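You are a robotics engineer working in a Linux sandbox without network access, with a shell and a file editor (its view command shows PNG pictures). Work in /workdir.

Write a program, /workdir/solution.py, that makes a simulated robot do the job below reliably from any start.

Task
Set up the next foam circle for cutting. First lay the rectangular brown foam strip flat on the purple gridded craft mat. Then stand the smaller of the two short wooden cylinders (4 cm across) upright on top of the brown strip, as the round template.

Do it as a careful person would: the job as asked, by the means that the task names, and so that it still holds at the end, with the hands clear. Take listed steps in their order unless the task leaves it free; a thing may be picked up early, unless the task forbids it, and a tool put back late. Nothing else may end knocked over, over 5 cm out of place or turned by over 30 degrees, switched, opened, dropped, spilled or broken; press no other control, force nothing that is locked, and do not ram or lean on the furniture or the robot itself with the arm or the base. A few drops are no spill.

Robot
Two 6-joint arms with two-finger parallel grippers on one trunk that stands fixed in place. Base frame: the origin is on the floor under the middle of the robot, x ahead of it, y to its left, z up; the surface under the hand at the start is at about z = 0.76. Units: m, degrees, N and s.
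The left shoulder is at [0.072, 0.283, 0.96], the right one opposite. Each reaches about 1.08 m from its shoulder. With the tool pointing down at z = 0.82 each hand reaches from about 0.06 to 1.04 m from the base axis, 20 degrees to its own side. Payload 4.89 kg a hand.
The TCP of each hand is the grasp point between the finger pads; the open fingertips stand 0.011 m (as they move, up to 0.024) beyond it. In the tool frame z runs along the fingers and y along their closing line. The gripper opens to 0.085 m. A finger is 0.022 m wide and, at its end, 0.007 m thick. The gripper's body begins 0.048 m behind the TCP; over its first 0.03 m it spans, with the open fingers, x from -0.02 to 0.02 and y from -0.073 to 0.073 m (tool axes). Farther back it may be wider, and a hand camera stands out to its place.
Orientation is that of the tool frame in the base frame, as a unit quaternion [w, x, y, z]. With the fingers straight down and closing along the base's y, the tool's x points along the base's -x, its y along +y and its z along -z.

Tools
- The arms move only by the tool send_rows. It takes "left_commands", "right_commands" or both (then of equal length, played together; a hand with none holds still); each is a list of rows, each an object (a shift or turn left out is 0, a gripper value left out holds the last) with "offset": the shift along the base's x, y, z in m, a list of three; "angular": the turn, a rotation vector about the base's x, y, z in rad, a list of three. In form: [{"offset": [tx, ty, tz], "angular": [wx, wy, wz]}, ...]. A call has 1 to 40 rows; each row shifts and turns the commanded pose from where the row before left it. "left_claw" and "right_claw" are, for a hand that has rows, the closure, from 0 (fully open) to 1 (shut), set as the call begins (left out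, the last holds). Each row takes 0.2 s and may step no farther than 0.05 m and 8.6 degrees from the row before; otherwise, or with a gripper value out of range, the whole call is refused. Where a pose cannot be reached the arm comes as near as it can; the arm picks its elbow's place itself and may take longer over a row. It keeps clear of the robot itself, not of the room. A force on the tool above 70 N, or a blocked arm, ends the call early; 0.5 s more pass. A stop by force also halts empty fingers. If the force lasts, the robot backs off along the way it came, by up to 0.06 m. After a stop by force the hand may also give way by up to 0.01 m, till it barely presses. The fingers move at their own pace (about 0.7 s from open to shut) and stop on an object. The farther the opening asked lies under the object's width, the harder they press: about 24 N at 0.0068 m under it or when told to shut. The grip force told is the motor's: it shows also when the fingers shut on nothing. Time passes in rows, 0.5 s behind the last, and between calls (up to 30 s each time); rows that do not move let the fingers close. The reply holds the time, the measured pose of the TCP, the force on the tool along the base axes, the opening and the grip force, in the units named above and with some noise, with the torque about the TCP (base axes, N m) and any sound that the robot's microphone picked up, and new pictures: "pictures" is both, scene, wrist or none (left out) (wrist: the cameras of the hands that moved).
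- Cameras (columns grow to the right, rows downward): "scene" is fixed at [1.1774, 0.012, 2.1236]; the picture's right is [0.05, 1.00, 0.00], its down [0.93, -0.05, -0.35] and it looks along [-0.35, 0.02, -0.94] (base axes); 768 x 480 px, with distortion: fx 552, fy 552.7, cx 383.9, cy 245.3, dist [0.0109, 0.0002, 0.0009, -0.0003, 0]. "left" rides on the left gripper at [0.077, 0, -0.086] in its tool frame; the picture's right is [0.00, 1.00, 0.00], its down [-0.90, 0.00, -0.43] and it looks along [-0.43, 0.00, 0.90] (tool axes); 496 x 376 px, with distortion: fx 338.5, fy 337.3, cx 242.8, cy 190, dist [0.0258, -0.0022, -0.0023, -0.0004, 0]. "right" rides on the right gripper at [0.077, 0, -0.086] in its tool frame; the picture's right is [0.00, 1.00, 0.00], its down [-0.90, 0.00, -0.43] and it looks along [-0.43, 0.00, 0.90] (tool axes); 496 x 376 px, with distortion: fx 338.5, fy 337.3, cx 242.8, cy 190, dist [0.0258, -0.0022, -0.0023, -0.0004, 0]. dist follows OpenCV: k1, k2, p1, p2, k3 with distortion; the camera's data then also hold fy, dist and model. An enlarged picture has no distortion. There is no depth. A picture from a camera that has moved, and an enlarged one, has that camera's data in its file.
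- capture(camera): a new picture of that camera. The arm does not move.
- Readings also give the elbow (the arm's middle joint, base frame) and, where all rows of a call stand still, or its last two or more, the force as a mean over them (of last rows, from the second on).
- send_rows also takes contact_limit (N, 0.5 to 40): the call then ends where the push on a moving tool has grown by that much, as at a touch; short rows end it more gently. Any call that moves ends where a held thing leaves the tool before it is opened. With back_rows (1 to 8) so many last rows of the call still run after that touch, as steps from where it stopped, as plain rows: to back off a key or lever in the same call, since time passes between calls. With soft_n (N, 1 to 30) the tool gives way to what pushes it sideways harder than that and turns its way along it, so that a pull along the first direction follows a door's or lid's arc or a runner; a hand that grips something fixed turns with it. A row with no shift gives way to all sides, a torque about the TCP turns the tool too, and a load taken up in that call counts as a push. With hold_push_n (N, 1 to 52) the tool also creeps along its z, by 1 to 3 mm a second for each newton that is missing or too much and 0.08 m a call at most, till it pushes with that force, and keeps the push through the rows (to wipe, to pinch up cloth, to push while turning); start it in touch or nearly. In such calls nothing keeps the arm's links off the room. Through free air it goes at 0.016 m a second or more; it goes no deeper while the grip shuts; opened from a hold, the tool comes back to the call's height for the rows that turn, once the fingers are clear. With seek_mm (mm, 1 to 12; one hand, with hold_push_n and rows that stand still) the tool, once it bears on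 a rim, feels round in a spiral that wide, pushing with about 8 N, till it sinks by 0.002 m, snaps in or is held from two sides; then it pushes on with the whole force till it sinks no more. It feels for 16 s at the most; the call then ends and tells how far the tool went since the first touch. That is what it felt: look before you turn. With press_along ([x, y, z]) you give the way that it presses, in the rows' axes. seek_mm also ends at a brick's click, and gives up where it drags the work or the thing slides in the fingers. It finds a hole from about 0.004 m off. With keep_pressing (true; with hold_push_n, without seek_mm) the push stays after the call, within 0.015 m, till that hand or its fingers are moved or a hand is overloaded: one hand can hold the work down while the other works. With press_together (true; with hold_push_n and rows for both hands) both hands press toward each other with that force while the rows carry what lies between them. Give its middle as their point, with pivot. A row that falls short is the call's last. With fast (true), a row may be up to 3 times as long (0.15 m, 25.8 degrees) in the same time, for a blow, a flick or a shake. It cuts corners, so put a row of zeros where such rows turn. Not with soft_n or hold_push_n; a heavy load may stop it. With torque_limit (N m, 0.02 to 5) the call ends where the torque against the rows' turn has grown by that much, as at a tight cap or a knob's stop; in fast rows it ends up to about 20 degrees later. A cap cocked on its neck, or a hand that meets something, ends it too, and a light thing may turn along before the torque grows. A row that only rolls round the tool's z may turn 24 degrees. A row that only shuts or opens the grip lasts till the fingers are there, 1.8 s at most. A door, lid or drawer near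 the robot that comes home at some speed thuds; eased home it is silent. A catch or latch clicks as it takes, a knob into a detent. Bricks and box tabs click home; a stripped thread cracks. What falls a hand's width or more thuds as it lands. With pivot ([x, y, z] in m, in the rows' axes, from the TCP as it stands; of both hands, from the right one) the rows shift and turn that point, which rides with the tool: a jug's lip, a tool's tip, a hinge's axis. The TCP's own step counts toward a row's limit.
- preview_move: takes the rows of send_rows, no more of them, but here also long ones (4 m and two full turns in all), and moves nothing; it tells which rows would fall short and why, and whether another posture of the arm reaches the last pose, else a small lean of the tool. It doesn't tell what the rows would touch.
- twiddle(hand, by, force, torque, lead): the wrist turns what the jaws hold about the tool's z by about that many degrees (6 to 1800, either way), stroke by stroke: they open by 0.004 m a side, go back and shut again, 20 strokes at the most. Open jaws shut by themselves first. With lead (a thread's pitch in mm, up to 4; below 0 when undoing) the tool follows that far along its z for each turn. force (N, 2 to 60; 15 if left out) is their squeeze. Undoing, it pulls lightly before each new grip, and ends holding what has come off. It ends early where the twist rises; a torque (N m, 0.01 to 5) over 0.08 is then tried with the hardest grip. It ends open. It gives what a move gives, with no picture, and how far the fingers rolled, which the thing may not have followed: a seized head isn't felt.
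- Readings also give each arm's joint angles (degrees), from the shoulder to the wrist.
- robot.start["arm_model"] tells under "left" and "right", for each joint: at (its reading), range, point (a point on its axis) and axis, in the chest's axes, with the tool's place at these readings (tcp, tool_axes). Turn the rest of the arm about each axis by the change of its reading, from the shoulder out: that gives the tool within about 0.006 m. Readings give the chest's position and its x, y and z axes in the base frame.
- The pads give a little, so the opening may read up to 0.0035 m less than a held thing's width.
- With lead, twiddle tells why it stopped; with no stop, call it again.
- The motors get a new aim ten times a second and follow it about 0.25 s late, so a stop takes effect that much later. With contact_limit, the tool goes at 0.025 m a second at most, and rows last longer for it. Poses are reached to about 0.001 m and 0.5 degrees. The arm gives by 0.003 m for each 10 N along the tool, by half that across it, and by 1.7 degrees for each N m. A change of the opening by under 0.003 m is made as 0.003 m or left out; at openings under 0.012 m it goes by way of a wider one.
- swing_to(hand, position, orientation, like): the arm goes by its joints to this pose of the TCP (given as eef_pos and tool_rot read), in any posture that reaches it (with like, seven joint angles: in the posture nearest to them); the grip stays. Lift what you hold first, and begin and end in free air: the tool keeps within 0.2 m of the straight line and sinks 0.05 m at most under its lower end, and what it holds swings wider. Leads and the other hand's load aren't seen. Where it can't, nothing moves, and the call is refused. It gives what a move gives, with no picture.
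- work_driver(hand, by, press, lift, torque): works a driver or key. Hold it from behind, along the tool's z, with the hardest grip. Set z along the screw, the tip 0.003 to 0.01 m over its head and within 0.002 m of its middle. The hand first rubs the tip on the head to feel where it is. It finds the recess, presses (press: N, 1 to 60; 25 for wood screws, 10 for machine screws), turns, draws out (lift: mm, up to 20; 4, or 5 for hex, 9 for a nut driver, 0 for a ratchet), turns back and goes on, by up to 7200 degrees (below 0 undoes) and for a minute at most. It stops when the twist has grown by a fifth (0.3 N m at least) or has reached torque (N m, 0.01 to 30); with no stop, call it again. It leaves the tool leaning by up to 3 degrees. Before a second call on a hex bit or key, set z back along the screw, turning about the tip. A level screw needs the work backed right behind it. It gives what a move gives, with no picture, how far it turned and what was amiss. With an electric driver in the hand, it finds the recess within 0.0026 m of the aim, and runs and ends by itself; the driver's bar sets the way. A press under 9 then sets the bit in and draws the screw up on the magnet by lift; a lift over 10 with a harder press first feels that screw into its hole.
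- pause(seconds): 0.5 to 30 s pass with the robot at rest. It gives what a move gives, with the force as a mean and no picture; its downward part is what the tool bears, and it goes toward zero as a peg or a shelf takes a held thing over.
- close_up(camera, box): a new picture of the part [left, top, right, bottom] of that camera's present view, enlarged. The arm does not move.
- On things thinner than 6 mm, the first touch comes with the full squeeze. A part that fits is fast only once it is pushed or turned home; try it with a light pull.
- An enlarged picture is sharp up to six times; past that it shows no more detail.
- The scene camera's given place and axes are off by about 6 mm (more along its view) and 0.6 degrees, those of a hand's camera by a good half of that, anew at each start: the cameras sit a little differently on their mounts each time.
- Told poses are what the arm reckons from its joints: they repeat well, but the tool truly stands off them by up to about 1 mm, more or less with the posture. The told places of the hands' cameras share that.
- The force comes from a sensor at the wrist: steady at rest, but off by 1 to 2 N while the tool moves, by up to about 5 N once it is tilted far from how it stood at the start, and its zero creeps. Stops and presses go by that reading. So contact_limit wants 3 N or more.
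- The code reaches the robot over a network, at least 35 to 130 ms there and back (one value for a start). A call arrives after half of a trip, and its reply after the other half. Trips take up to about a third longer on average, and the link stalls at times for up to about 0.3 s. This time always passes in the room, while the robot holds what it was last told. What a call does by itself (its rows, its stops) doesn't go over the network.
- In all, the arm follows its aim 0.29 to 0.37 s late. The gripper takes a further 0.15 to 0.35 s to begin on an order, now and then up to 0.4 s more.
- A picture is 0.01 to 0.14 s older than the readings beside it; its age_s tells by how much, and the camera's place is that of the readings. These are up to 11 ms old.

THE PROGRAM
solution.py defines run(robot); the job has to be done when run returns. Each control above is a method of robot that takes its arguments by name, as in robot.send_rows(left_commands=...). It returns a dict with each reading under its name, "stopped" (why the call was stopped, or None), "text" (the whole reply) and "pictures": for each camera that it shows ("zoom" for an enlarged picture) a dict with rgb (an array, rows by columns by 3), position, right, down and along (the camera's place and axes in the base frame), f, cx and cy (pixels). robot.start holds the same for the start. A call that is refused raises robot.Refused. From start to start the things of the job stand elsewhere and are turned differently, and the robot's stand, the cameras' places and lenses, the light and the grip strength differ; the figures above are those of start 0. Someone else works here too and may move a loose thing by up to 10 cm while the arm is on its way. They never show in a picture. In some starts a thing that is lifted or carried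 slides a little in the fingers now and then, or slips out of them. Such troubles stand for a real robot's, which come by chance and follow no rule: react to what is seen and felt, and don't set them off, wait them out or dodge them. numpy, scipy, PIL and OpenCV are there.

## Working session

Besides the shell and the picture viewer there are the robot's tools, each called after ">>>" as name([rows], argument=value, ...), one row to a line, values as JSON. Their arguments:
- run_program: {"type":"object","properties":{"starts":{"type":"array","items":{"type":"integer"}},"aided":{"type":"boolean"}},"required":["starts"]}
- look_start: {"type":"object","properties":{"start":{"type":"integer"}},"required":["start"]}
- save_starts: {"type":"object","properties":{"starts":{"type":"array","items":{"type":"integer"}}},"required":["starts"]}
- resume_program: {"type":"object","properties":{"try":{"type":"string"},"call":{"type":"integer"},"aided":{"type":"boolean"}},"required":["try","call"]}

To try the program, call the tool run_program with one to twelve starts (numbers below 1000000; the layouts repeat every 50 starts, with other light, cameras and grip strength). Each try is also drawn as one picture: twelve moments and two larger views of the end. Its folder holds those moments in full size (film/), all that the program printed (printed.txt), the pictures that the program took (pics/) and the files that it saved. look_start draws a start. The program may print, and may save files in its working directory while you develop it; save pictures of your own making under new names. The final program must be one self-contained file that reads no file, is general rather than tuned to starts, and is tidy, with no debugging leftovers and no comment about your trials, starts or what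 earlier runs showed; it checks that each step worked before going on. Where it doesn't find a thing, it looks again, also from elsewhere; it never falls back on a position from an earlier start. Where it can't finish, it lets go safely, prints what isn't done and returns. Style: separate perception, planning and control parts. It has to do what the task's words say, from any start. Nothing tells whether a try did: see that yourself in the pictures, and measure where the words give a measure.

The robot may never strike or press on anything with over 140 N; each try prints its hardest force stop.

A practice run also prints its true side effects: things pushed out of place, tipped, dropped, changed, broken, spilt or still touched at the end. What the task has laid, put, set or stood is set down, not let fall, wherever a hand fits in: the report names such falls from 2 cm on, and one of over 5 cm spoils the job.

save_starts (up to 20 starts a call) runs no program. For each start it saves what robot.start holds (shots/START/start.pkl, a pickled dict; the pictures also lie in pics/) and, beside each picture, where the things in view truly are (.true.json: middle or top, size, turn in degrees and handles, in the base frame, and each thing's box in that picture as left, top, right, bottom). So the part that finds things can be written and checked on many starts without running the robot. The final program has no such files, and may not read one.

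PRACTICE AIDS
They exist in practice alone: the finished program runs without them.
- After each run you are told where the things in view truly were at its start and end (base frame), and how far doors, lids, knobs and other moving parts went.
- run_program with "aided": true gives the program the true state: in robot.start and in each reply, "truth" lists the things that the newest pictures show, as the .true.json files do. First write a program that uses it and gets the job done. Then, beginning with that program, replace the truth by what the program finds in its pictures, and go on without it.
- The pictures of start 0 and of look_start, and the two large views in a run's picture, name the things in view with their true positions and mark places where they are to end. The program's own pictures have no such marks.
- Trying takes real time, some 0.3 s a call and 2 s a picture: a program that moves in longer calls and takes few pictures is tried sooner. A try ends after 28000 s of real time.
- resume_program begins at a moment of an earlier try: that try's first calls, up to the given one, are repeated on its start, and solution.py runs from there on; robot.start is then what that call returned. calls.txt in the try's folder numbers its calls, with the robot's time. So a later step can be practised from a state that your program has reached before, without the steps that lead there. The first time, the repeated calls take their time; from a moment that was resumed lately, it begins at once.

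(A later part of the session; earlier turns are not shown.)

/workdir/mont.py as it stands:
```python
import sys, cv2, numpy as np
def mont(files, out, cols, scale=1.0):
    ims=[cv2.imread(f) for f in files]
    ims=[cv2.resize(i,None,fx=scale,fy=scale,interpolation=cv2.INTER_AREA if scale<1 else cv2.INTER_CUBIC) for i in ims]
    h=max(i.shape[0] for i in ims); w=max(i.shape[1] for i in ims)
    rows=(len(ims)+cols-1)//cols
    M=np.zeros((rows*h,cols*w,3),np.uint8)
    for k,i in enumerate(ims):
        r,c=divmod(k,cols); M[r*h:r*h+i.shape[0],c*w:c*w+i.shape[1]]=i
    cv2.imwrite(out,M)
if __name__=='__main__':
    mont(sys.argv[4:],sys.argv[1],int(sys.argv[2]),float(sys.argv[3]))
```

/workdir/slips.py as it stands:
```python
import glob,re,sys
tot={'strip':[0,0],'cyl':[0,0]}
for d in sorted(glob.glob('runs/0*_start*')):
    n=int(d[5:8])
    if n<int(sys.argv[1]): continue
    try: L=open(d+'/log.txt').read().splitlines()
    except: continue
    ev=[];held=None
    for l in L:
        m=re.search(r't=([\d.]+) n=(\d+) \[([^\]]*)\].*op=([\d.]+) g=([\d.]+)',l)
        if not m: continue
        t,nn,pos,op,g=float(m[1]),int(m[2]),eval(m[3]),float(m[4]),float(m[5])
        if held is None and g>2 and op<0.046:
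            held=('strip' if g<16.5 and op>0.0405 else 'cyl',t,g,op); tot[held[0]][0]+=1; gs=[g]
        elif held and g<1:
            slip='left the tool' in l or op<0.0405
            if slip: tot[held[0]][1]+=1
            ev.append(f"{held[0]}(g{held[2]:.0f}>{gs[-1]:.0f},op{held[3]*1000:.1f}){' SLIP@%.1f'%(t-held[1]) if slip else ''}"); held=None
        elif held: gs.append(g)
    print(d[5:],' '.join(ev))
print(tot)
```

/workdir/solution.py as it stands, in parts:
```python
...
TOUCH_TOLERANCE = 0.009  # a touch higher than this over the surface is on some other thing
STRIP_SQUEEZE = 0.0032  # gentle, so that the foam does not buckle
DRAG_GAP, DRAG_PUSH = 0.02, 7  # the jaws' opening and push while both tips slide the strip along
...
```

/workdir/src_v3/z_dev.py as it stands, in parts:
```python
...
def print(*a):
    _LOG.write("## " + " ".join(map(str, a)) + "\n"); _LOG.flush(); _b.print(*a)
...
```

>>> run_program(starts=[103,156,212,271,322,376,432,486,500,574,639,730], aided=true)

```text
start 103: the program ran to its end; ended at 82 s after 51 calls; force stops 0; side effects: none; picture: runs/018_start103/film.png
truly, at the start (base frame, m): foam strip middle [0.526, -0.221, 0.761], turned 171.0 degrees; gridded craft mat middle [0.983, -0.042, 0.765], turned -89.0 degrees; small wooden cake tier middle [0.652, -0.092, 0.77], turned -47.0 degrees; foam strip middle [0.729, -0.385, 0.761], turned -91.0 degrees; foam strip middle [0.725, -0.44, 0.761], turned -87.0 degrees; punch lever middle [0.767, -0.615, 0.847], turned to -0.0 degrees (shut 0.0, open 20.0); foam cookie middle [0.815, -0.445, 0.761], turned -90.0 degrees; punch ram middle [0.74, -0.615, 0.816], slid to 0.0 (shut 0.0, open 0.022); foam disc middle [0.837, -0.37, 0.765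], turned -90.0 degrees; doll plate middle [0.837, -0.37, 0.765], turned -90.0 degrees; foam cookie middle [0.84, -0.48, 0.761], turned -90.0 degrees; punch catch drawer middle [0.721, -0.615, 0.769], slid to 0.0 (shut 0.0, open 0.062); large wooden cake tier middle [0.835, -0.535, 0.77], turned -90.0 degrees; circle punch middle [0.755, -0.615, 0.8], turned -90.0 degrees; green foam scrap middle [0.76, 0.197, 0.765], turned -90.0 degrees; pink foam scrap middle [0.783, 0.18, 0.765], turned -90.0 degrees
truly, at the end (base frame, m): foam strip middle [0.915, 0.009, 0.767], turned -100.0 degrees; gridded craft mat middle [0.984, -0.042, 0.765], turned -89.0 degrees; small wooden cake tier middle [0.913, 0.009, 0.778], turned -26.0 degrees; punch ram middle [0.74, -0.615, 0.816], slid to 0.0 (shut 0.0, open 0.022); punch lever middle [0.767, -0.615, 0.847], turned to -0.0 degrees (shut 0.0, open 20.0); punch catch drawer middle [0.721, -0.615, 0.769], slid to 0.0 (shut 0.0, open 0.062); index card middle [0.715, 0.66, 0.761], turned -86.0 degrees; circle punch middle [0.755, -0.615, 0.8], turned -90.0 degrees; foam strip middle [0.725, -0.44, 0.761], turned -87.0 degrees; glue dish middle [0.72, -0.745, 0.771], turned -90.0 degrees; rubber stamp middle [0.73, 0.8, 0.799], turned -80.0 degrees; foam strip middle [0.729, -0.385, 0.761], turned -91.0 degrees
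truly, parts that move: punch lever turns from 0 (shut) to 20 (open) degrees: -0 at the start, -0 to -0 on the way, -0 at the end; punch ram slides from 0 (shut) to 22 (open) mm: 0 at the start, 0 to 0 on the way, 0 at the end; punch catch drawer slides from 0 (shut) to 62 (open) mm: 0 at the start, 0 to 0 on the way, 0 at the end; left mouse button turns from 0 (shut) to 1 (open) degrees: -0 at the start, -0 to -0 on the way, -0 at the end; scroll wheel turns from 0 (shut) to 360 (open) degrees: 0 at the start, 0 to 0 on the way, 0 at the end; right mouse button turns from 0 (shut) to 1 (open) degrees: -0 at the start, -0 to -0 on the way, -0 at the end
Done: the cylinder stands on the strip, on the mat.

start 156: the program ran to its end; ended at 131 s after 82 calls; force stops 0; side effects: none; picture: runs/018_start156/film.png
truly, at the start (base frame, m): foam strip middle [0.561, -0.004, 0.761], turned 179.0 degrees; gridded craft mat middle [0.983, -0.042, 0.765], turned -89.0 degrees; small wooden cake tier middle [0.646, 0.224, 0.77], turned -100.0 degrees; foam strip middle [0.729, -0.385, 0.761], turned -91.0 degrees; green foam scrap middle [0.76, 0.197, 0.765], turned -90.0 degrees; pink foam scrap middle [0.783, 0.18, 0.765], turned -90.0 degrees; foam strip middle [0.725, -0.44, 0.761], turned -87.0 degrees; foam disc middle [0.837, -0.37, 0.765], turned -90.0 degrees; pencil middle [0.864, 0.346, 0.763], turned -1.0 degrees; doll plate middle [0.837, -0.37, 0.765], turned -90.0 degrees; scroll wheel middle [0.873, 0.22, 0.777], turned to 0.0 degrees (shut 0.0, open 360.0); right mouse button middle [0.876, 0.232, 0.776], turned to -0.0 degrees (shut 0.0, open 1.0); left mouse button middle [0.879, 0.208, 0.776], turned to -0.0 degrees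 (shut 0.0, open 1.0); foam cookie middle [0.815, -0.445, 0.761], turned -90.0 degrees; computer mouse middle [0.904, 0.223, 0.776], turned -83.0 degrees; floss bobbin middle [0.921, 0.373, 0.763], turned -30.0 degrees
truly, at the end (base frame, m): foam strip middle [0.936, 0.025, 0.767], turned 99.0 degrees; gridded craft mat middle [0.984, -0.042, 0.765], turned -89.0 degrees; small wooden cake tier middle [0.935, 0.025, 0.778], turned -124.0 degrees; punch ram middle [0.74, -0.615, 0.816], slid to 0.0 (shut 0.0, open 0.022); punch lever middle [0.767, -0.615, 0.847], turned to -0.0 degrees (shut 0.0, open 20.0); punch catch drawer middle [0.721, -0.615, 0.769], slid to 0.0 (shut 0.0, open 0.062); index card middle [0.715, 0.66, 0.761], turned -86.0 degrees; circle punch middle [0.755, -0.615, 0.8], turned -90.0 degrees; foam strip middle [0.725, -0.44, 0.761], turned -87.0 degrees; glue dish middle [0.72, -0.745, 0.771], turned -90.0 degrees; rubber stamp middle [0.73, 0.8, 0.799], turned -80.0 degrees; foam strip middle [0.729, -0.385, 0.761], turned -91.0 degrees
truly, parts that move: scroll wheel turns from 0 (shut) to 360 (open) degrees: 0 at the start, 0 to 0 on the way, -0 at the end; right mouse button turns from 0 (shut) to 1 (open) degrees: -0 at the start, -0 to -0 on the way, -0 at the end; left mouse button turns from 0 (shut) to 1 (open) degrees: -0 at the start, -0 to -0 on the way, -0 at the end; punch lever turns from 0 (shut) to 20 (open) degrees: -0 at the start, -0 to -0 on the way, -0 at the end; punch ram slides from 0 (shut) to 22 (open) mm: 0 at the start, 0 to 0 on the way, 0 at the end; punch catch drawer slides from 0 (shut) to 62 (open) mm: 0 at the start, 0 to 0 on the way, 0 at the end
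Setback: the thing slipped out of the fingers.
Setback: the thing slipped out of the fingers.
Done: the cylinder stands on the strip, on the mat.

start 212: the program ran to its end; ended at 105 s after 64 calls; force stops 0; side effects: none; picture: runs/018_start212/film.png
truly, at the start (base frame, m): foam strip middle [0.465, -0.218, 0.761], turned -58.0 degrees; gridded craft mat middle [0.983, -0.042, 0.765], turned -89.0 degrees; small wooden cake tier middle [0.572, 0.019, 0.77], turned 157.0 degrees; foam strip middle [0.729, -0.385, 0.761], turned -91.0 degrees; green foam scrap middle [0.76, 0.197, 0.765], turned -90.0 degrees; foam strip middle [0.725, -0.44, 0.761], turned -87.0 degrees; pink foam scrap middle [0.783, 0.18, 0.765], turned -90.0 degrees; foam disc middle [0.837, -0.37, 0.765], turned -90.0 degrees; foam cookie middle [0.815, -0.445, 0.761], turned -90.0 degrees; doll plate middle [0.837, -0.37, 0.765], turned -90.0 degrees; punch lever middle [0.767, -0.615, 0.847], turned to -0.0 degrees (shut 0.0, open 20.0); punch ram middle [0.74, -0.615, 0.816], slid to 0.0 (shut 0.0, open 0.022); scroll wheel middle [0.873, 0.22, 0.777], turned to 0.0 degrees (shut 0.0, open 360.0); foam cookie middle [0.84, -0.48, 0.761], turned -90.0 degrees; right mouse button middle [0.876, 0.232, 0.776], turned to -0.0 degrees (shut 0.0, open 1.0); left mouse button middle [0.879, 0.208, 0.776], turned to -0.0 degrees (shut 0.0, open 1.0)
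truly, at the end (base frame, m): foam strip middle [0.925, 0.017, 0.767], turned 80.0 degrees; gridded craft mat middle [0.983, -0.042, 0.765], turned -89.0 degrees; small wooden cake tier middle [0.926, 0.016, 0.778], turned 156.0 degrees; punch ram middle [0.74, -0.615, 0.816], slid to 0.0 (shut 0.0, open 0.022); punch lever middle [0.767, -0.615, 0.847], turned to -0.0 degrees (shut 0.0, open 20.0); punch catch drawer middle [0.721, -0.615, 0.769], slid to 0.0 (shut 0.0, open 0.062); circle punch middle [0.755, -0.615, 0.8], turned -90.0 degrees; foam strip middle [0.725, -0.44, 0.761], turned -87.0 degrees; glue dish middle [0.72, -0.745, 0.771], turned -90.0 degrees; foam strip middle [0.729, -0.385, 0.761], turned -91.0 degrees
truly, parts that move: punch lever turns from 0 (shut) to 20 (open) degrees: -0 at the start, -0 to -0 on the way, -0 at the end; punch ram slides from 0 (shut) to 22 (open) mm: 0 at the start, 0 to 0 on the way, 0 at the end; scroll wheel turns from 0 (shut) to 360 (open) degrees: 0 at the start, 0 to 0 on the way, 0 at the end; right mouse button turns from 0 (shut) to 1 (open) degrees: -0 at the start, -0 to -0 on the way, -0 at the end; left mouse button turns from 0 (shut) to 1 (open) degrees: -0 at the start, -0 to -0 on the way, -0 at the end; punch catch drawer slides from 0 (shut) to 62 (open) mm: 0 at the start, 0 to 0 on the way, 0 at the end
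Setback: the thing slipped out of the fingers.
Done: the cylinder stands on the strip, on the mat.

start 271: the program ran to its end; ended at 101 s after 60 calls; force stops 0; side effects: none; picture: runs/018_start271/film.png
truly, at the start (base frame, m): foam strip middle [0.419, -0.112, 0.761], turned -103.0 degrees; gridded craft mat middle [0.983, -0.042, 0.765], turned -89.0 degrees; small wooden cake tier middle [0.605, -0.145, 0.77], turned -126.0 degrees; punch lever middle [0.767, -0.615, 0.847], turned to -0.0 degrees (shut 0.0, open 20.0); punch ram middle [0.74, -0.615, 0.816], slid to 0.0 (shut 0.0, open 0.022); foam strip middle [0.725, -0.44, 0.761], turned -87.0 degrees; foam strip middle [0.729, -0.385, 0.761], turned -91.0 degrees; punch catch drawer middle [0.721, -0.615, 0.769], slid to 0.0 (shut 0.0, open 0.062); green foam scrap middle [0.76, 0.197, 0.765], turned -90.0 degrees; circle punch middle [0.755, -0.615, 0.8], turned -90.0 degrees; foam cookie middle [0.815, -0.445, 0.761], turned -90.0 degrees; pink foam scrap middle [0.783, 0.18, 0.765], turned -90.0 degrees; large wooden cake tier middle [0.835, -0.535, 0.77], turned -90.0 degrees; foam cookie middle [0.84, -0.48, 0.761], turned -90.0 degrees; foam disc middle [0.837, -0.37, 0.765], turned -90.0 degrees; doll plate middle [0.837, -0.37, 0.765], turned -90.0 degrees
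truly, at the end (base frame, m): foam strip middle [0.931, 0.004, 0.767], turned -80.0 degrees; gridded craft mat middle [0.984, -0.042, 0.765], turned -89.0 degrees; small wooden cake tier middle [0.93, 0.004, 0.778], turned -70.0 degrees; punch ram middle [0.74, -0.615, 0.816], slid to 0.0 (shut 0.0, open 0.022); punch lever middle [0.767, -0.615, 0.847], turned to -0.0 degrees (shut 0.0, open 20.0); punch catch drawer middle [0.721, -0.615, 0.769], slid to 0.0 (shut 0.0, open 0.062); index card middle [0.715, 0.66, 0.761], turned -86.0 degrees; circle punch middle [0.755, -0.615, 0.8], turned -90.0 degrees; foam strip middle [0.725, -0.44, 0.761], turned -87.0 degrees; glue dish middle [0.72, -0.745, 0.771], turned -90.0 degrees; rubber stamp middle [0.73, 0.8, 0.799], turned -80.0 degrees; foam strip middle [0.729, -0.385, 0.761], turned -91.0 degrees
truly, parts that move: punch lever turns from 0 (shut) to 20 (open) degrees: -0 at the start, -0 to -0 on the way, -0 at the end; punch ram slides from 0 (shut) to 22 (open) mm: 0 at the start, 0 to 0 on the way, 0 at the end; punch catch drawer slides from 0 (shut) to 62 (open) mm: 0 at the start, 0 to 0 on the way, 0 at the end; left mouse button turns from 0 (shut) to 1 (open) degrees: -0 at the start, -0 to -0 on the way, -0 at the end; right mouse button turns from 0 (shut) to 1 (open) degrees: -0 at the start, -0 to -0 on the way, -0 at the end
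Setback: the hand's camera lost sight of the thing.
Done: the cylinder stands on the strip, on the mat.

start 322: the program ran to its end; ended at 115 s after 71 calls; force stops 0; side effects: none; picture: runs/018_start322/film.png
truly, at the start (base frame, m): foam strip middle [0.475, -0.166, 0.761], turned 49.0 degrees; gridded craft mat middle [0.983, -0.042, 0.765], turned -89.0 degrees; small wooden cake tier middle [0.556, 0.033, 0.77], turned -118.0 degrees; green foam scrap middle [0.76, 0.197, 0.765], turned -90.0 degrees; pink foam scrap middle [0.783, 0.18, 0.765], turned -90.0 degrees; foam strip middle [0.729, -0.385, 0.761], turned -91.0 degrees; scroll wheel middle [0.873, 0.22, 0.777], turned to 0.0 degrees (shut 0.0, open 360.0); left mouse button middle [0.879, 0.208, 0.776], turned to -0.0 degrees (shut 0.0, open 1.0); right mouse button middle [0.876, 0.232, 0.776], turned to -0.0 degrees (shut 0.0, open 1.0); foam strip middle [0.725, -0.44, 0.761], turned -87.0 degrees
truly, at the end (base frame, m): foam strip middle [0.927, 0.001, 0.767], turned 80.0 degrees; gridded craft mat middle [0.984, -0.042, 0.765], turned -89.0 degrees; small wooden cake tier middle [0.927, 0.001, 0.778], turned -120.0 degrees; punch ram middle [0.74, -0.615, 0.816], slid to 0.0 (shut 0.0, open 0.022); punch lever middle [0.767, -0.615, 0.847], turned to -0.0 degrees (shut 0.0, open 20.0); punch catch drawer middle [0.721, -0.615, 0.769], slid to 0.0 (shut 0.0, open 0.062); circle punch middle [0.755, -0.615, 0.8], turned -90.0 degrees; foam strip middle [0.725, -0.44, 0.761], turned -87.0 degrees; glue dish middle [0.72, -0.745, 0.771], turned -90.0 degrees; foam strip middle [0.729, -0.385, 0.761], turned -91.0 degrees
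truly, parts that move: scroll wheel turns from 0 (shut) to 360 (open) degrees: 0 at the start, 0 to 0 on the way, 0 at the end; left mouse button turns from 0 (shut) to 1 (open) degrees: -0 at the start, -0 to -0 on the way, -0 at the end; right mouse button turns from 0 (shut) to 1 (open) degrees: -0 at the start, -0 to -0 on the way, -0 at the end; punch ram slides from 0 (shut) to 22 (open) mm: 0 at the start, 0 to 0 on the way, 0 at the end; punch lever turns from 0 (shut) to 20 (open) degrees: -0 at the start, -0 to -0 on the way, -0 at the end; punch catch drawer slides from 0 (shut) to 62 (open) mm: 0 at the start, 0 to 0 on the way, 0 at the end
Setback: the thing slipped out of the fingers.
Done: the cylinder stands on the strip, on the mat.

start 376: the program ran to its end; ended at 98 s after 58 calls; force stops 0; side effects: none; picture: runs/018_start376/film.png
truly, at the start (base frame, m): foam strip middle [0.444, 0.065, 0.761], turned -40.0 degrees; gridded craft mat middle [0.983, -0.042, 0.765], turned -89.0 degrees; small wooden cake tier middle [0.634, 0.241, 0.77], turned 162.0 degrees; foam strip middle [0.729, -0.385, 0.761], turned -91.0 degrees; foam disc middle [0.837, -0.37, 0.765], turned -90.0 degrees; doll plate middle [0.837, -0.37, 0.765], turned -90.0 degrees; foam strip middle [0.725, -0.44, 0.761], turned -87.0 degrees; foam cookie middle [0.815, -0.445, 0.761], turned -90.0 degrees; foam disc middle [0.925, -0.37, 0.765], turned -90.0 degrees; doll plate middle [0.925, -0.37, 0.765], turned -90.0 degrees; foam cookie middle [0.84, -0.48, 0.761], turned -90.0 degrees; green foam scrap middle [0.76, 0.197, 0.765], turned -90.0 degrees; desk pad calendar middle [0.954, 0.016, 0.762], turned -90.0 degrees; pink foam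 scrap middle [0.783, 0.18, 0.765], turned -90.0 degrees; large wooden cake tier middle [0.835, -0.535, 0.77], turned -90.0 degrees; pencil middle [0.864, 0.346, 0.763], turned -1.0 degrees
truly, at the end (base frame, m): foam strip middle [0.936, -0.001, 0.767], turned -80.0 degrees; gridded craft mat middle [0.984, -0.042, 0.765], turned -89.0 degrees; small wooden cake tier middle [0.936, -0.001, 0.778], turned 120.0 degrees; punch ram middle [0.74, -0.615, 0.816], slid to 0.0 (shut 0.0, open 0.022); punch lever middle [0.767, -0.615, 0.847], turned to -0.0 degrees (shut 0.0, open 20.0); punch catch drawer middle [0.721, -0.615, 0.769], slid to 0.0 (shut 0.0, open 0.062); index card middle [0.715, 0.66, 0.761], turned -86.0 degrees; circle punch middle [0.755, -0.615, 0.8], turned -90.0 degrees; foam strip middle [0.725, -0.44, 0.761], turned -87.0 degrees; glue dish middle [0.72, -0.745, 0.771], turned -90.0 degrees; rubber stamp middle [0.73, 0.8, 0.799], turned -80.0 degrees; foam strip middle [0.729, -0.385, 0.761], turned -91.0 degrees
truly, parts that move: punch ram slides from 0 (shut) to 22 (open) mm: 0 at the start, 0 to 0 on the way, 0 at the end; punch lever turns from 0 (shut) to 20 (open) degrees: -0 at the start, -0 to -0 on the way, -0 at the end; punch catch drawer slides from 0 (shut) to 62 (open) mm: 0 at the start, 0 to 0 on the way, 0 at the end; left mouse button turns from 0 (shut) to 1 (open) degrees: -0 at the start, -0 to -0 on the way, -0 at the end; right mouse button turns from 0 (shut) to 1 (open) degrees: -0 at the start, -0 to -0 on the way, -0 at the end; scroll wheel turns from 0 (shut) to 360 (open) degrees: 0 at the start, 0 to 0 on the way, 0 at the end
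Setback: the hand's camera lost sight of the thing.
Done: the cylinder stands on the strip, on the mat.

start 432: the program ran to its end; ended at 143 s after 83 calls; force stops 0; side effects: none; picture: runs/018_start432/film.png
truly, at the start (base frame, m): foam strip middle [0.543, 0.062, 0.761], turned -162.0 degrees; gridded craft mat middle [0.983, -0.042, 0.765], turned -89.0 degrees; small wooden cake tier middle [0.422, 0.135, 0.77], turned 174.0 degrees; foam strip middle [0.729, -0.385, 0.761], turned -91.0 degrees; foam strip middle [0.725, -0.44, 0.761], turned -87.0 degrees; green foam scrap middle [0.76, 0.197, 0.765], turned -90.0 degrees; foam disc middle [0.837, -0.37, 0.765], turned -90.0 degrees; doll plate middle [0.837, -0.37, 0.765], turned -90.0 degrees; pink foam scrap middle [0.783, 0.18, 0.765], turned -90.0 degrees; foam cookie middle [0.815, -0.445, 0.761], turned -90.0 degrees; pencil middle [0.864, 0.346, 0.763], turned -1.0 degrees; scroll wheel middle [0.873, 0.22, 0.777], turned to 0.0 degrees (shut 0.0, open 360.0); right mouse button middle [0.876, 0.232, 0.776], turned to -0.0 degrees (shut 0.0, open 1.0); foam cookie middle [0.84, -0.48, 0.761], turned -90.0 degrees; left mouse button middle [0.879, 0.208, 0.776], turned to -0.0 degrees (shut 0.0, open 1.0); foam disc middle [0.925, -0.37, 0.765], turned -90.0 degrees
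truly, at the end (base frame, m): foam strip middle [0.936, 0.0, 0.767], turned 80.0 degrees; gridded craft mat middle [0.984, -0.042, 0.765], turned -89.0 degrees; small wooden cake tier middle [0.936, 0.0, 0.778], turned 169.0 degrees; punch ram middle [0.74, -0.615, 0.816], slid to 0.0 (shut 0.0, open 0.022); punch lever middle [0.767, -0.615, 0.847], turned to -0.0 degrees (shut 0.0, open 20.0); punch catch drawer middle [0.721, -0.615, 0.769], slid to 0.0 (shut 0.0, open 0.062); index card middle [0.715, 0.66, 0.761], turned -86.0 degrees; circle punch middle [0.755, -0.615, 0.8], turned -90.0 degrees; foam strip middle [0.725, -0.44, 0.761], turned -87.0 degrees; glue dish middle [0.72, -0.745, 0.771], turned -90.0 degrees; rubber stamp middle [0.73, 0.8, 0.799], turned -80.0 degrees; foam strip middle [0.729, -0.385, 0.761], turned -91.0 degrees
truly, parts that move: scroll wheel turns from 0 (shut) to 360 (open) degrees: 0 at the start, 0 to 0 on the way, 0 at the end; right mouse button turns from 0 (shut) to 1 (open) degrees: -0 at the start, -0 to -0 on the way, -0 at the end; left mouse button turns from 0 (shut) to 1 (open) degrees: -0 at the start, -0 to -0 on the way, -0 at the end; punch ram slides from 0 (shut) to 22 (open) mm: 0 at the start, 0 to 0 on the way, 0 at the end; punch lever turns from 0 (shut) to 20 (open) degrees: -0 at the start, -0 to -0 on the way, -0 at the end; punch catch drawer slides from 0 (shut) to 62 (open) mm: 0 at the start, 0 to 0 on the way, 0 at the end
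Setback: the thing slipped out of the fingers.
Setback: the thing slipped out of the fingers.
Done: the cylinder stands on the strip, on the mat.

start 486: the program ran to its end; ended at 81 s after 48 calls; force stops 0; side effects: none; picture: runs/018_start486/film.png
truly, at the start (base frame, m): foam strip middle [0.445, -0.163, 0.761], turned 120.0 degrees; gridded craft mat middle [0.984, 0.008, 0.765], turned -89.0 degrees; small wooden cake tier middle [0.548, 0.018, 0.77], turned 66.0 degrees; foam strip middle [0.729, -0.335, 0.761], turned -91.0 degrees; foam strip middle [0.725, -0.39, 0.761], turned -87.0 degrees; foam cookie middle [0.815, -0.395, 0.761], turned -90.0 degrees; punch lever middle [0.767, -0.565, 0.847], turned to -0.0 degrees (shut 0.0, open 20.0); punch ram middle [0.74, -0.565, 0.816], slid to 0.0 (shut 0.0, open 0.022); foam disc middle [0.837, -0.32, 0.765], turned -90.0 degrees; doll plate middle [0.837, -0.32, 0.765], turned -90.0 degrees; foam cookie middle [0.84, -0.43, 0.761], turned -90.0 degrees; punch catch drawer middle [0.721, -0.565, 0.769], slid to 0.0 (shut 0.0, open 0.062); large wooden cake tier middle [0.835, -0.485, 0.77], turned -90.0 degrees; green foam scrap middle [0.76, 0.247, 0.765], turned -90.0 degrees; circle punch middle [0.755, -0.565, 0.8], turned -90.0 degrees; pink foam scrap middle [0.783, 0.23, 0.765], turned -90.0 degrees
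truly, at the end (base frame, m): foam strip middle [0.925, 0.041, 0.767], turned -100.0 degrees; gridded craft mat middle [0.984, 0.008, 0.765], turned -89.0 degrees; small wooden cake tier middle [0.925, 0.041, 0.778], turned 58.0 degrees; punch ram middle [0.74, -0.565, 0.816], slid to 0.0 (shut 0.0, open 0.022); punch lever middle [0.767, -0.565, 0.847], turned to -0.0 degrees (shut 0.0, open 20.0); punch catch drawer middle [0.721, -0.565, 0.769], slid to 0.0 (shut 0.0, open 0.062); glue dish middle [0.72, -0.695, 0.771], turned -90.0 degrees; circle punch middle [0.755, -0.565, 0.8], turned -90.0 degrees; foam strip middle [0.725, -0.39, 0.761], turned -87.0 degrees
truly, parts that move: punch lever turns from 0 (shut) to 20 (open) degrees: -0 at the start, -0 to -0 on the way, -0 at the end; punch ram slides from 0 (shut) to 22 (open) mm: 0 at the start, 0 to 0 on the way, 0 at the end; punch catch drawer slides from 0 (shut) to 62 (open) mm: 0 at the start, 0 to 0 on the way, 0 at the end; left mouse button turns from 0 (shut) to 1 (open) degrees: -0 at the start, -0 to -0 on the way, -0 at the end; right mouse button turns from 0 (shut) to 1 (open) degrees: -0 at the start, -0 to -0 on the way, -0 at the end
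Done: the cylinder stands on the strip, on the mat.

start 500: the program ran to its end; ended at 78 s after 49 calls; force stops 0; side effects: none; picture: runs/018_start500/film.png
truly, at the start (base frame, m): foam strip middle [0.501, -0.02, 0.761], turned -49.0 degrees; gridded craft mat middle [0.984, 0.008, 0.765], turned -89.0 degrees; small wooden cake tier middle [0.605, 0.295, 0.77], turned 64.0 degrees; foam strip middle [0.729, -0.335, 0.761], turned -91.0 degrees; foam disc middle [0.837, -0.32, 0.765], turned -90.0 degrees; doll plate middle [0.837, -0.32, 0.765], turned -90.0 degrees; foam strip middle [0.725, -0.39, 0.761], turned -87.0 degrees; pencil middle [0.864, 0.396, 0.763], turned -1.0 degrees; green foam scrap middle [0.76, 0.247, 0.765], turned -90.0 degrees; middle right desk drawer middle [0.571, -0.201, 0.649], slid to 0.0 (shut 0.0, open 0.32); foam cookie middle [0.815, -0.395, 0.761], turned -90.0 degrees; pink foam scrap middle [0.783, 0.23, 0.765], turned -90.0 degrees; foam disc middle [0.925, -0.32, 0.765], turned -90.0 degrees; index card middle [0.715, 0.71, 0.761], turned -86.0 degrees; doll plate middle [0.925, -0.32, 0.765], turned -90.0 degrees; right mouse button middle [0.876, 0.282, 0.776], turned to -0.0 degrees (shut 0.0, open 1.0)
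truly, at the end (base frame, m): foam strip middle [0.917, 0.053, 0.767], turned -79.0 degrees; gridded craft mat middle [0.984, 0.008, 0.765], turned -89.0 degrees; small wooden cake tier middle [0.918, 0.054, 0.778], turned 45.0 degrees; punch ram middle [0.74, -0.565, 0.816], slid to 0.0 (shut 0.0, open 0.022); punch lever middle [0.767, -0.565, 0.847], turned to -0.0 degrees (shut 0.0, open 20.0); punch catch drawer middle [0.721, -0.565, 0.769], slid to 0.0 (shut 0.0, open 0.062); glue dish middle [0.72, -0.695, 0.771], turned -90.0 degrees; circle punch middle [0.755, -0.565, 0.8], turned -90.0 degrees; foam strip middle [0.725, -0.39, 0.761], turned -87.0 degrees; right desk drawer middle [0.571, -0.704, 0.649], slid to 0.0 (shut 0.0, open 0.32)
truly, parts that move: middle right desk drawer slides from 0 (shut) to 320 (open) mm: 0 at the start, 0 to 0 on the way, 0 at the end; right mouse button turns from 0 (shut) to 1 (open) degrees: -0 at the start, -0 to -0 on the way, -0 at the end; right desk drawer slides from 0 (shut) to 320 (open) mm: 0 at the start, 0 to 0 on the way, 0 at the end; middle left desk drawer slides from 0 (shut) to 320 (open) mm: 0 at the start, 0 to 0 on the way, 0 at the end; left mouse button turns from 0 (shut) to 1 (open) degrees: -0 at the start, -0 to -0 on the way, -0 at the end; punch ram slides from 0 (shut) to 22 (open) mm: 0 at the start, 0 to 0 on the way, 0 at the end; punch lever turns from 0 (shut) to 20 (open) degrees: -0 at the start, -0 to -0 on the way, -0 at the end; punch catch drawer slides from 0 (shut) to 62 (open) mm: 0 at the start, 0 to 0 on the way, 0 at the end
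Done: the cylinder stands on the strip, on the mat.

start 574: the program ran to its end; ended at 78 s after 48 calls; force stops 0; side effects: none; picture: runs/018_start574/film.png
truly, at the start (base frame, m): foam strip middle [0.635, -0.169, 0.761], turned 79.0 degrees; gridded craft mat middle [0.983, -0.042, 0.765], turned -89.0 degrees; small wooden cake tier middle [0.504, 0.128, 0.77], turned -21.0 degrees; pencil middle [0.864, 0.346, 0.763], turned -1.0 degrees; green foam scrap middle [0.76, 0.197, 0.765], turned -90.0 degrees; pink foam scrap middle [0.783, 0.18, 0.765], turned -90.0 degrees; right mouse button middle [0.876, 0.232, 0.776], turned to -0.0 degrees (shut 0.0, open 1.0); scroll wheel middle [0.873, 0.22, 0.777], turned to 0.0 degrees (shut 0.0, open 360.0); left mouse button middle [0.879, 0.208, 0.776], turned to -0.0 degrees (shut 0.0, open 1.0); floss bobbin middle [0.921, 0.373, 0.763], turned -30.0 degrees; computer mouse middle [0.904, 0.223, 0.776], turned -83.0 degrees; foam strip middle [0.729, -0.385, 0.761], turned -91.0 degrees; index card middle [0.715, 0.66, 0.761], turned -86.0 degrees; embroidery hoop middle [0.96, 0.563, 0.769], turned -70.0 degrees; foam strip middle [0.725, -0.44, 0.761], turned -87.0 degrees; embroidery cloth middle [0.967, 0.564, 0.762], its own corners [[0.84, 0.69, 0.761], [0.903, 0.37, 0.766], [1.166, 0.515, 0.761], [1.03, 0.734, 0.761]], 100% lying open
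truly, at the end (base frame, m): foam strip middle [0.91, 0.015, 0.767], turned 81.0 degrees; gridded craft mat middle [0.983, -0.042, 0.765], turned -89.0 degrees; small wooden cake tier middle [0.91, 0.015, 0.778], turned -19.0 degrees; punch ram middle [0.74, -0.615, 0.816], slid to 0.0 (shut 0.0, open 0.022); punch lever middle [0.767, -0.615, 0.847], turned to -0.0 degrees (shut 0.0, open 20.0); punch catch drawer middle [0.721, -0.615, 0.769], slid to 0.0 (shut 0.0, open 0.062); index card middle [0.715, 0.66, 0.761], turned -86.0 degrees; circle punch middle [0.755, -0.615, 0.8], turned -90.0 degrees; foam strip middle [0.725, -0.44, 0.761], turned -87.0 degrees; glue dish middle [0.72, -0.745, 0.771], turned -90.0 degrees; foam strip middle [0.729, -0.385, 0.761], turned -91.0 degrees
truly, parts that move: right mouse button turns from 0 (shut) to 1 (open) degrees: -0 at the start, -0 to -0 on the way, -0 at the end; scroll wheel turns from 0 (shut) to 360 (open) degrees: 0 at the start, 0 to 0 on the way, 0 at the end; left mouse button turns from 0 (shut) to 1 (open) degrees: -0 at the start, -0 to -0 on the way, -0 at the end; punch ram slides from 0 (shut) to 22 (open) mm: 0 at the start, 0 to 0 on the way, 0 at the end; punch lever turns from 0 (shut) to 20 (open) degrees: -0 at the start, -0 to -0 on the way, -0 at the end; punch catch drawer slides from 0 (shut) to 62 (open) mm: 0 at the start, 0 to 0 on the way, 0 at the end
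Done: the cylinder stands on the strip, on the mat.

start 639: the program ran to its end; ended at 86 s after 48 calls; force stops 0; side effects: none; picture: runs/018_start639/film.png
truly, at the start (base frame, m): foam strip middle [0.54, -0.329, 0.761], turned 62.0 degrees; gridded craft mat middle [1.033, -0.042, 0.765], turned -89.0 degrees; small wooden cake tier middle [0.67, 0.024, 0.77], turned -92.0 degrees; foam strip middle [0.775, -0.44, 0.761], turned -87.0 degrees; foam strip middle [0.779, -0.385, 0.761], turned -91.0 degrees; punch ram middle [0.79, -0.615, 0.816], slid to 0.0 (shut 0.0, open 0.022); punch lever middle [0.817, -0.615, 0.847], turned to -0.0 degrees (shut 0.0, open 20.0); punch catch drawer middle [0.771, -0.615, 0.769], slid to 0.0 (shut 0.0, open 0.062); foam cookie middle [0.865, -0.445, 0.761], turned -90.0 degrees; circle punch middle [0.805, -0.615, 0.8], turned -90.0 degrees; foam disc middle [0.887, -0.37, 0.765], turned -90.0 degrees; doll plate middle [0.887, -0.37, 0.765], turned -90.0 degrees; green foam scrap middle [0.81, 0.197, 0.765], turned -90.0 degrees; foam cookie middle [0.89, -0.48, 0.761], turned -90.0 degrees; large wooden cake tier middle [0.885, -0.535, 0.77], turned -90.0 degrees; pink foam scrap middle [0.833, 0.18, 0.765], turned -90.0 degrees
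truly, at the end (base frame, m): foam strip middle [0.98, 0.01, 0.767], turned 90.0 degrees; gridded craft mat middle [1.034, -0.042, 0.765], turned -89.0 degrees; small wooden cake tier middle [0.98, 0.01, 0.778], turned -98.0 degrees; punch ram middle [0.79, -0.615, 0.816], slid to 0.0 (shut 0.0, open 0.022); punch lever middle [0.817, -0.615, 0.847], turned to -0.0 degrees (shut 0.0, open 20.0); punch catch drawer middle [0.771, -0.615, 0.769], slid to 0.0 (shut 0.0, open 0.062); index card middle [0.765, 0.66, 0.761], turned -86.0 degrees; circle punch middle [0.805, -0.615, 0.8], turned -90.0 degrees; foam strip middle [0.775, -0.44, 0.761], turned -87.0 degrees; glue dish middle [0.77, -0.745, 0.771], turned -90.0 degrees
truly, parts that move: punch ram slides from 0 (shut) to 22 (open) mm: 0 at the start, 0 to 0 on the way, 0 at the end; punch lever turns from 0 (shut) to 20 (open) degrees: -0 at the start, -0 to -0 on the way, -0 at the end; punch catch drawer slides from 0 (shut) to 62 (open) mm: 0 at the start, 0 to 0 on the way, 0 at the end; left mouse button turns from 0 (shut) to 1 (open) degrees: -0 at the start, -0 to -0 on the way, -0 at the end; right mouse button turns from 0 (shut) to 1 (open) degrees: -0 at the start, -0 to -0 on the way, -0 at the end
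Done: the cylinder stands on the strip, on the mat.

start 730: the program ran to its end; ended at 130 s after 80 calls; force stops 0; side effects: none; picture: runs/018_start730/film.png
truly, at the start (base frame, m): foam strip middle [0.506, -0.305, 0.761], turned -166.0 degrees; gridded craft mat middle [0.983, -0.041, 0.765], turned -89.0 degrees; small wooden cake tier middle [0.615, -0.1, 0.77], turned -21.0 degrees; foam strip middle [0.725, -0.44, 0.761], turned -87.0 degrees; foam strip middle [0.729, -0.385, 0.761], turned -91.0 degrees; green foam scrap middle [0.76, 0.197, 0.765], turned -90.0 degrees; punch lever middle [0.767, -0.615, 0.847], turned to -0.0 degrees (shut 0.0, open 20.0); pink foam scrap middle [0.783, 0.18, 0.765], turned -90.0 degrees; punch ram middle [0.74, -0.615, 0.816], slid to 0.0 (shut 0.0, open 0.022); foam cookie middle [0.815, -0.445, 0.761], turned -90.0 degrees; punch catch drawer middle [0.721, -0.615, 0.769], slid to 0.0 (shut 0.0, open 0.062); circle punch middle [0.755, -0.615, 0.8], turned -90.0 degrees; foam cookie middle [0.84, -0.48, 0.761], turned -90.0 degrees; foam disc middle [0.837, -0.37, 0.765], turned -90.0 degrees; large wooden cake tier middle [0.835, -0.535, 0.77], turned -90.0 degrees; doll plate middle [0.837, -0.37, 0.765], turned -90.0 degrees
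truly, at the end (base frame, m): foam strip middle [0.938, 0.0, 0.767], turned -100.0 degrees; gridded craft mat middle [0.984, -0.041, 0.765], turned -89.0 degrees; small wooden cake tier middle [0.938, 0.001, 0.778], turned 30.0 degrees; punch ram middle [0.74, -0.615, 0.816], slid to 0.0 (shut 0.0, open 0.022); punch lever middle [0.767, -0.615, 0.847], turned to -0.0 degrees (shut 0.0, open 20.0); punch catch drawer middle [0.721, -0.615, 0.769], slid to 0.0 (shut 0.0, open 0.062); index card middle [0.715, 0.66, 0.761], turned -86.0 degrees; circle punch middle [0.755, -0.615, 0.8], turned -90.0 degrees; foam strip middle [0.725, -0.44, 0.761], turned -87.0 degrees; glue dish middle [0.72, -0.745, 0.771], turned -90.0 degrees; rubber stamp middle [0.73, 0.8, 0.799], turned -80.0 degrees; foam strip middle [0.729, -0.385, 0.761], turned -91.0 degrees
truly, parts that move: punch lever turns from 0 (shut) to 20 (open) degrees: -0 at the start, -0 to -0 on the way, -0 at the end; punch ram slides from 0 (shut) to 22 (open) mm: 0 at the start, 0 to 0 on the way, 0 at the end; punch catch drawer slides from 0 (shut) to 62 (open) mm: 0 at the start, 0 to 0 on the way, 0 at the end; left mouse button turns from 0 (shut) to 1 (open) degrees: -0 at the start, -0 to -0 on the way, -0 at the end; scroll wheel turns from 0 (shut) to 360 (open) degrees: 0 at the start, 0 to 0 on the way, -0 at the end; right mouse button turns from 0 (shut) to 1 (open) degrees: -0 at the start, -0 to -0 on the way, -0 at the end
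Setback: the thing slipped out of the fingers.
Setback: the thing slipped out of the fingers.
Done: the cylinder stands on the strip, on the mat.
```

```bash
cd /workdir; python - <<'EOF'
import json,glob,numpy as np
for d in sorted(glob.glob('runs/018_start*')):
    T=[json.loads(l) for l in open(d+'/truth.jsonl')]
    th=[t for t in T if t['cam']=='scene'][-1]['things']
    g=lambda n: next(x for x in th if x['name']==n)
    s,c,m=g('foam strip'),g('small wooden cake tier'),g('gridded craft mat')
    a=np.radians(s['yaw']); R=np.array([[np.cos(a),-np.sin(a)],[np.sin(a),np.cos(a)]])
    off=(np.array(c['centre'][:2])-s['centre'][:2])@R
    cor=np.array([[sx*s['size'][0]/2,sy*s['size'][1]/2] for sx in(-1,1) for sy in(-1,1)])@R.T+s['centre'][:2]
    b=np.radians(m['yaw']); M=np.array([[np.cos(b),-np.sin(b)],[np.sin(b),np.cos(b)]])
    marg=(np.array(m['size'][:2])/2-np.abs((cor-m['centre'][:2])@M)).min()
    print(d[5:],'cyl off across/along mm',(off*1000).round(1),'tilts',s['tilt'],c['tilt'],'z',s['centre'][2],c['centre'][2],'mat margin mm',round(marg*1000))
EOF
python slips.py 18
F=""; for s in 103 156 271 432 639 730; do F="$F $(ls runs/018_start$s/pics/*_left.png runs/018_start$s/pics/*_right.png | sort | tail -1)"; done; python mont.py m1.png 3 0.85 $F
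```

```text
018_start103 cyl off across/along mm [ 0.3 -2. ] tilts 0 0 z 0.767 0.778 mat margin mm 23
018_start156 cyl off across/along mm [0.2 1. ] tilts 0 0 z 0.767 0.778 mat margin mm 45
018_start212 cyl off across/along mm [-0.8 -1.2] tilts 0 0 z 0.767 0.778 mat margin mm 34
018_start271 cyl off across/along mm [-0.2 -1. ] tilts 0 0 z 0.767 0.778 mat margin mm 39
018_start322 cyl off across/along mm [0. 0.] tilts 0 0 z 0.767 0.778 mat margin mm 35
018_start376 cyl off across/along mm [0. 0.] tilts 0 0 z 0.767 0.778 mat margin mm 44
018_start432 cyl off across/along mm [0. 0.] tilts 0 0 z 0.767 0.778 mat margin mm 44
018_start486 cyl off across/along mm [0. 0.] tilts 0 0 z 0.767 0.778 mat margin mm 32
018_start500 cyl off across/along mm [-0.8  1.2] tilts 0 0 z 0.767 0.778 mat margin mm 25
018_start574 cyl off across/along mm [0. 0.] tilts 0 0 z 0.767 0.778 mat margin mm 19
018_start639 cyl off across/along mm [0. 0.] tilts 0 0 z 0.767 0.778 mat margin mm 41
018_start730 cyl off across/along mm [-1.  -0.2] tilts 0 0 z 0.767 0.778 mat margin mm 46
018_start103 strip(g10>10,op42.0) cyl(g19>19,op39.2)
018_start156 strip(g6>7,op42.0) SLIP@3.9 strip(g6>7,op42.0) SLIP@3.5 strip(g7>7,op42.0) cyl(g18>17,op39.1)
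018_start212 strip(g9>8,op42.0) SLIP@6.2 strip(g9>9,op42.0) cyl(g18>17,op39.2)
018_start271 cyl(g17>17,op42.0) cyl(g24>24,op38.9)
018_start322 strip(g7>6,op42.1) SLIP@3.6 strip(g7>7,op42.1) cyl(g17>18,op39.2)
018_start376 cyl(g17>18,op42.0) cyl(g34>34,op38.9)
018_start432 strip(g13>13,op41.9) SLIP@6.0 strip(g14>13,op41.9) SLIP@5.3 strip(g13>14,op41.9) cyl(g26>26,op39.2)
018_start486 strip(g12>13,op42.1) cyl(g24>19,op39.2)
018_start500 strip(g9>9,op42.0) cyl(g19>19,op38.7)
018_start574 strip(g15>15,op42.0) cyl(g30>22,op39.1)
018_start639 strip(g7>7,op42.1) cyl(g18>18,op38.9)
018_start730 strip(g9>9,op42.0) SLIP@5.0 strip(g7>8,op41.2) cyl(g21>22,op38.9) SLIP@3.0 cyl(g22>21,op39.1)
{'strip': [17, 7], 'cyl': [15, 1]}
```

View /workdir/m1.png

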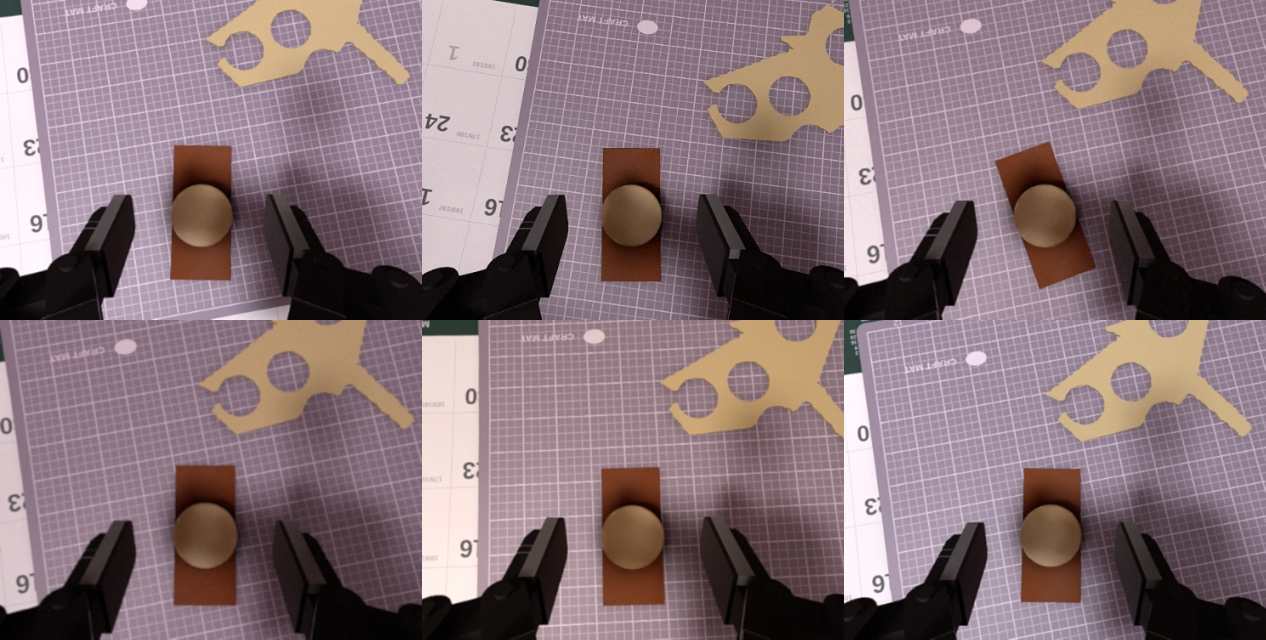

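```bash
cd /workdir; for d in runs/00[1-7]_*; do echo "$d $(grep -h -i 'SQUEEZE *=' $d/solution.py | head -2 | tr '\n' ' ')"; done; python slips.py 1 | head -20; sed -i 's/^STRIP_SQUEEZE = 0.0032/STRIP_SQUEEZE = 0.0058/' solution.py; grep -n "^STRIP_SQUEEZE" solution.py
```

```text
runs/003_start0 
runs/004_start0 
runs/005_start0 
runs/006_start1 
runs/007_start0 
007_start0 
008_start0 strip(g10>10,op42.0) SLIP@4.4 strip(g9>9,op42.0) cyl(g18>18,op39.1)
008_start5 strip(g7>7,op42.0) cyl(g18>18,op39.2)
009_start1 strip(g8>8,op42.1) cyl(g22>21,op39.2)
009_start14 strip(g10>11,op42.0) cyl(g22>22,op39.2)
009_start2 strip(g7>8,op42.0) cyl(g19>19,op38.9)
009_start20 strip(g14>12,op42.1) cyl(g22>22,op38.9)
009_start3 strip(g15>15,op42.1) cyl(g24>23,op39.1) cyl(g24>24,op39.1)
009_start4 strip(g13>13,op42.0) cyl(g26>26,op39.2)
009_start6 strip(g10>10,op42.0) SLIP@3.0 strip(g12>13,op42.0) SLIP@5.0 strip(g13>13,op42.0) cyl(g22>22,op39.2) SLIP@4.6 cyl(g22>22,op38.9)
009_start7 strip(g15>16,op42.0) cyl(g24>24,op39.2)
009_start8 strip(g12>12,op42.0) cyl(g23>24,op39.1)
009_start9 strip(g10>10,op42.0) cyl(g17>21,op38.4)
010_start10 strip(g9>9,op42.0)
010_start11 strip(g10>10,op42.0) cyl(g18>18,op39.2)
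010_start12 strip(g7>6,op42.2) SLIP@4.3 strip(g7>7,op42.2) SLIP@4.6 strip(g7>3,op42.2) cyl(g18>17,op39.1)
010_start13 strip(g10>10,op42.0) cyl(g20>18,op38.8)
010_start18 strip(g13>13,op42.0) cyl(g19>19,op39.1)
010_start21 strip(g11>10,op42.0) SLIP@4.3 strip(g11>11,op42.0) SLIP@4.9 strip(g10>10,op42.0) cyl(g21>21,op39.2)
010_start27 strip(g6>6,op41.9) cyl(g19>19,op39.2)
582:STRIP_SQUEEZE = 0.0058  # gentle, so that the foam does not buckle
```

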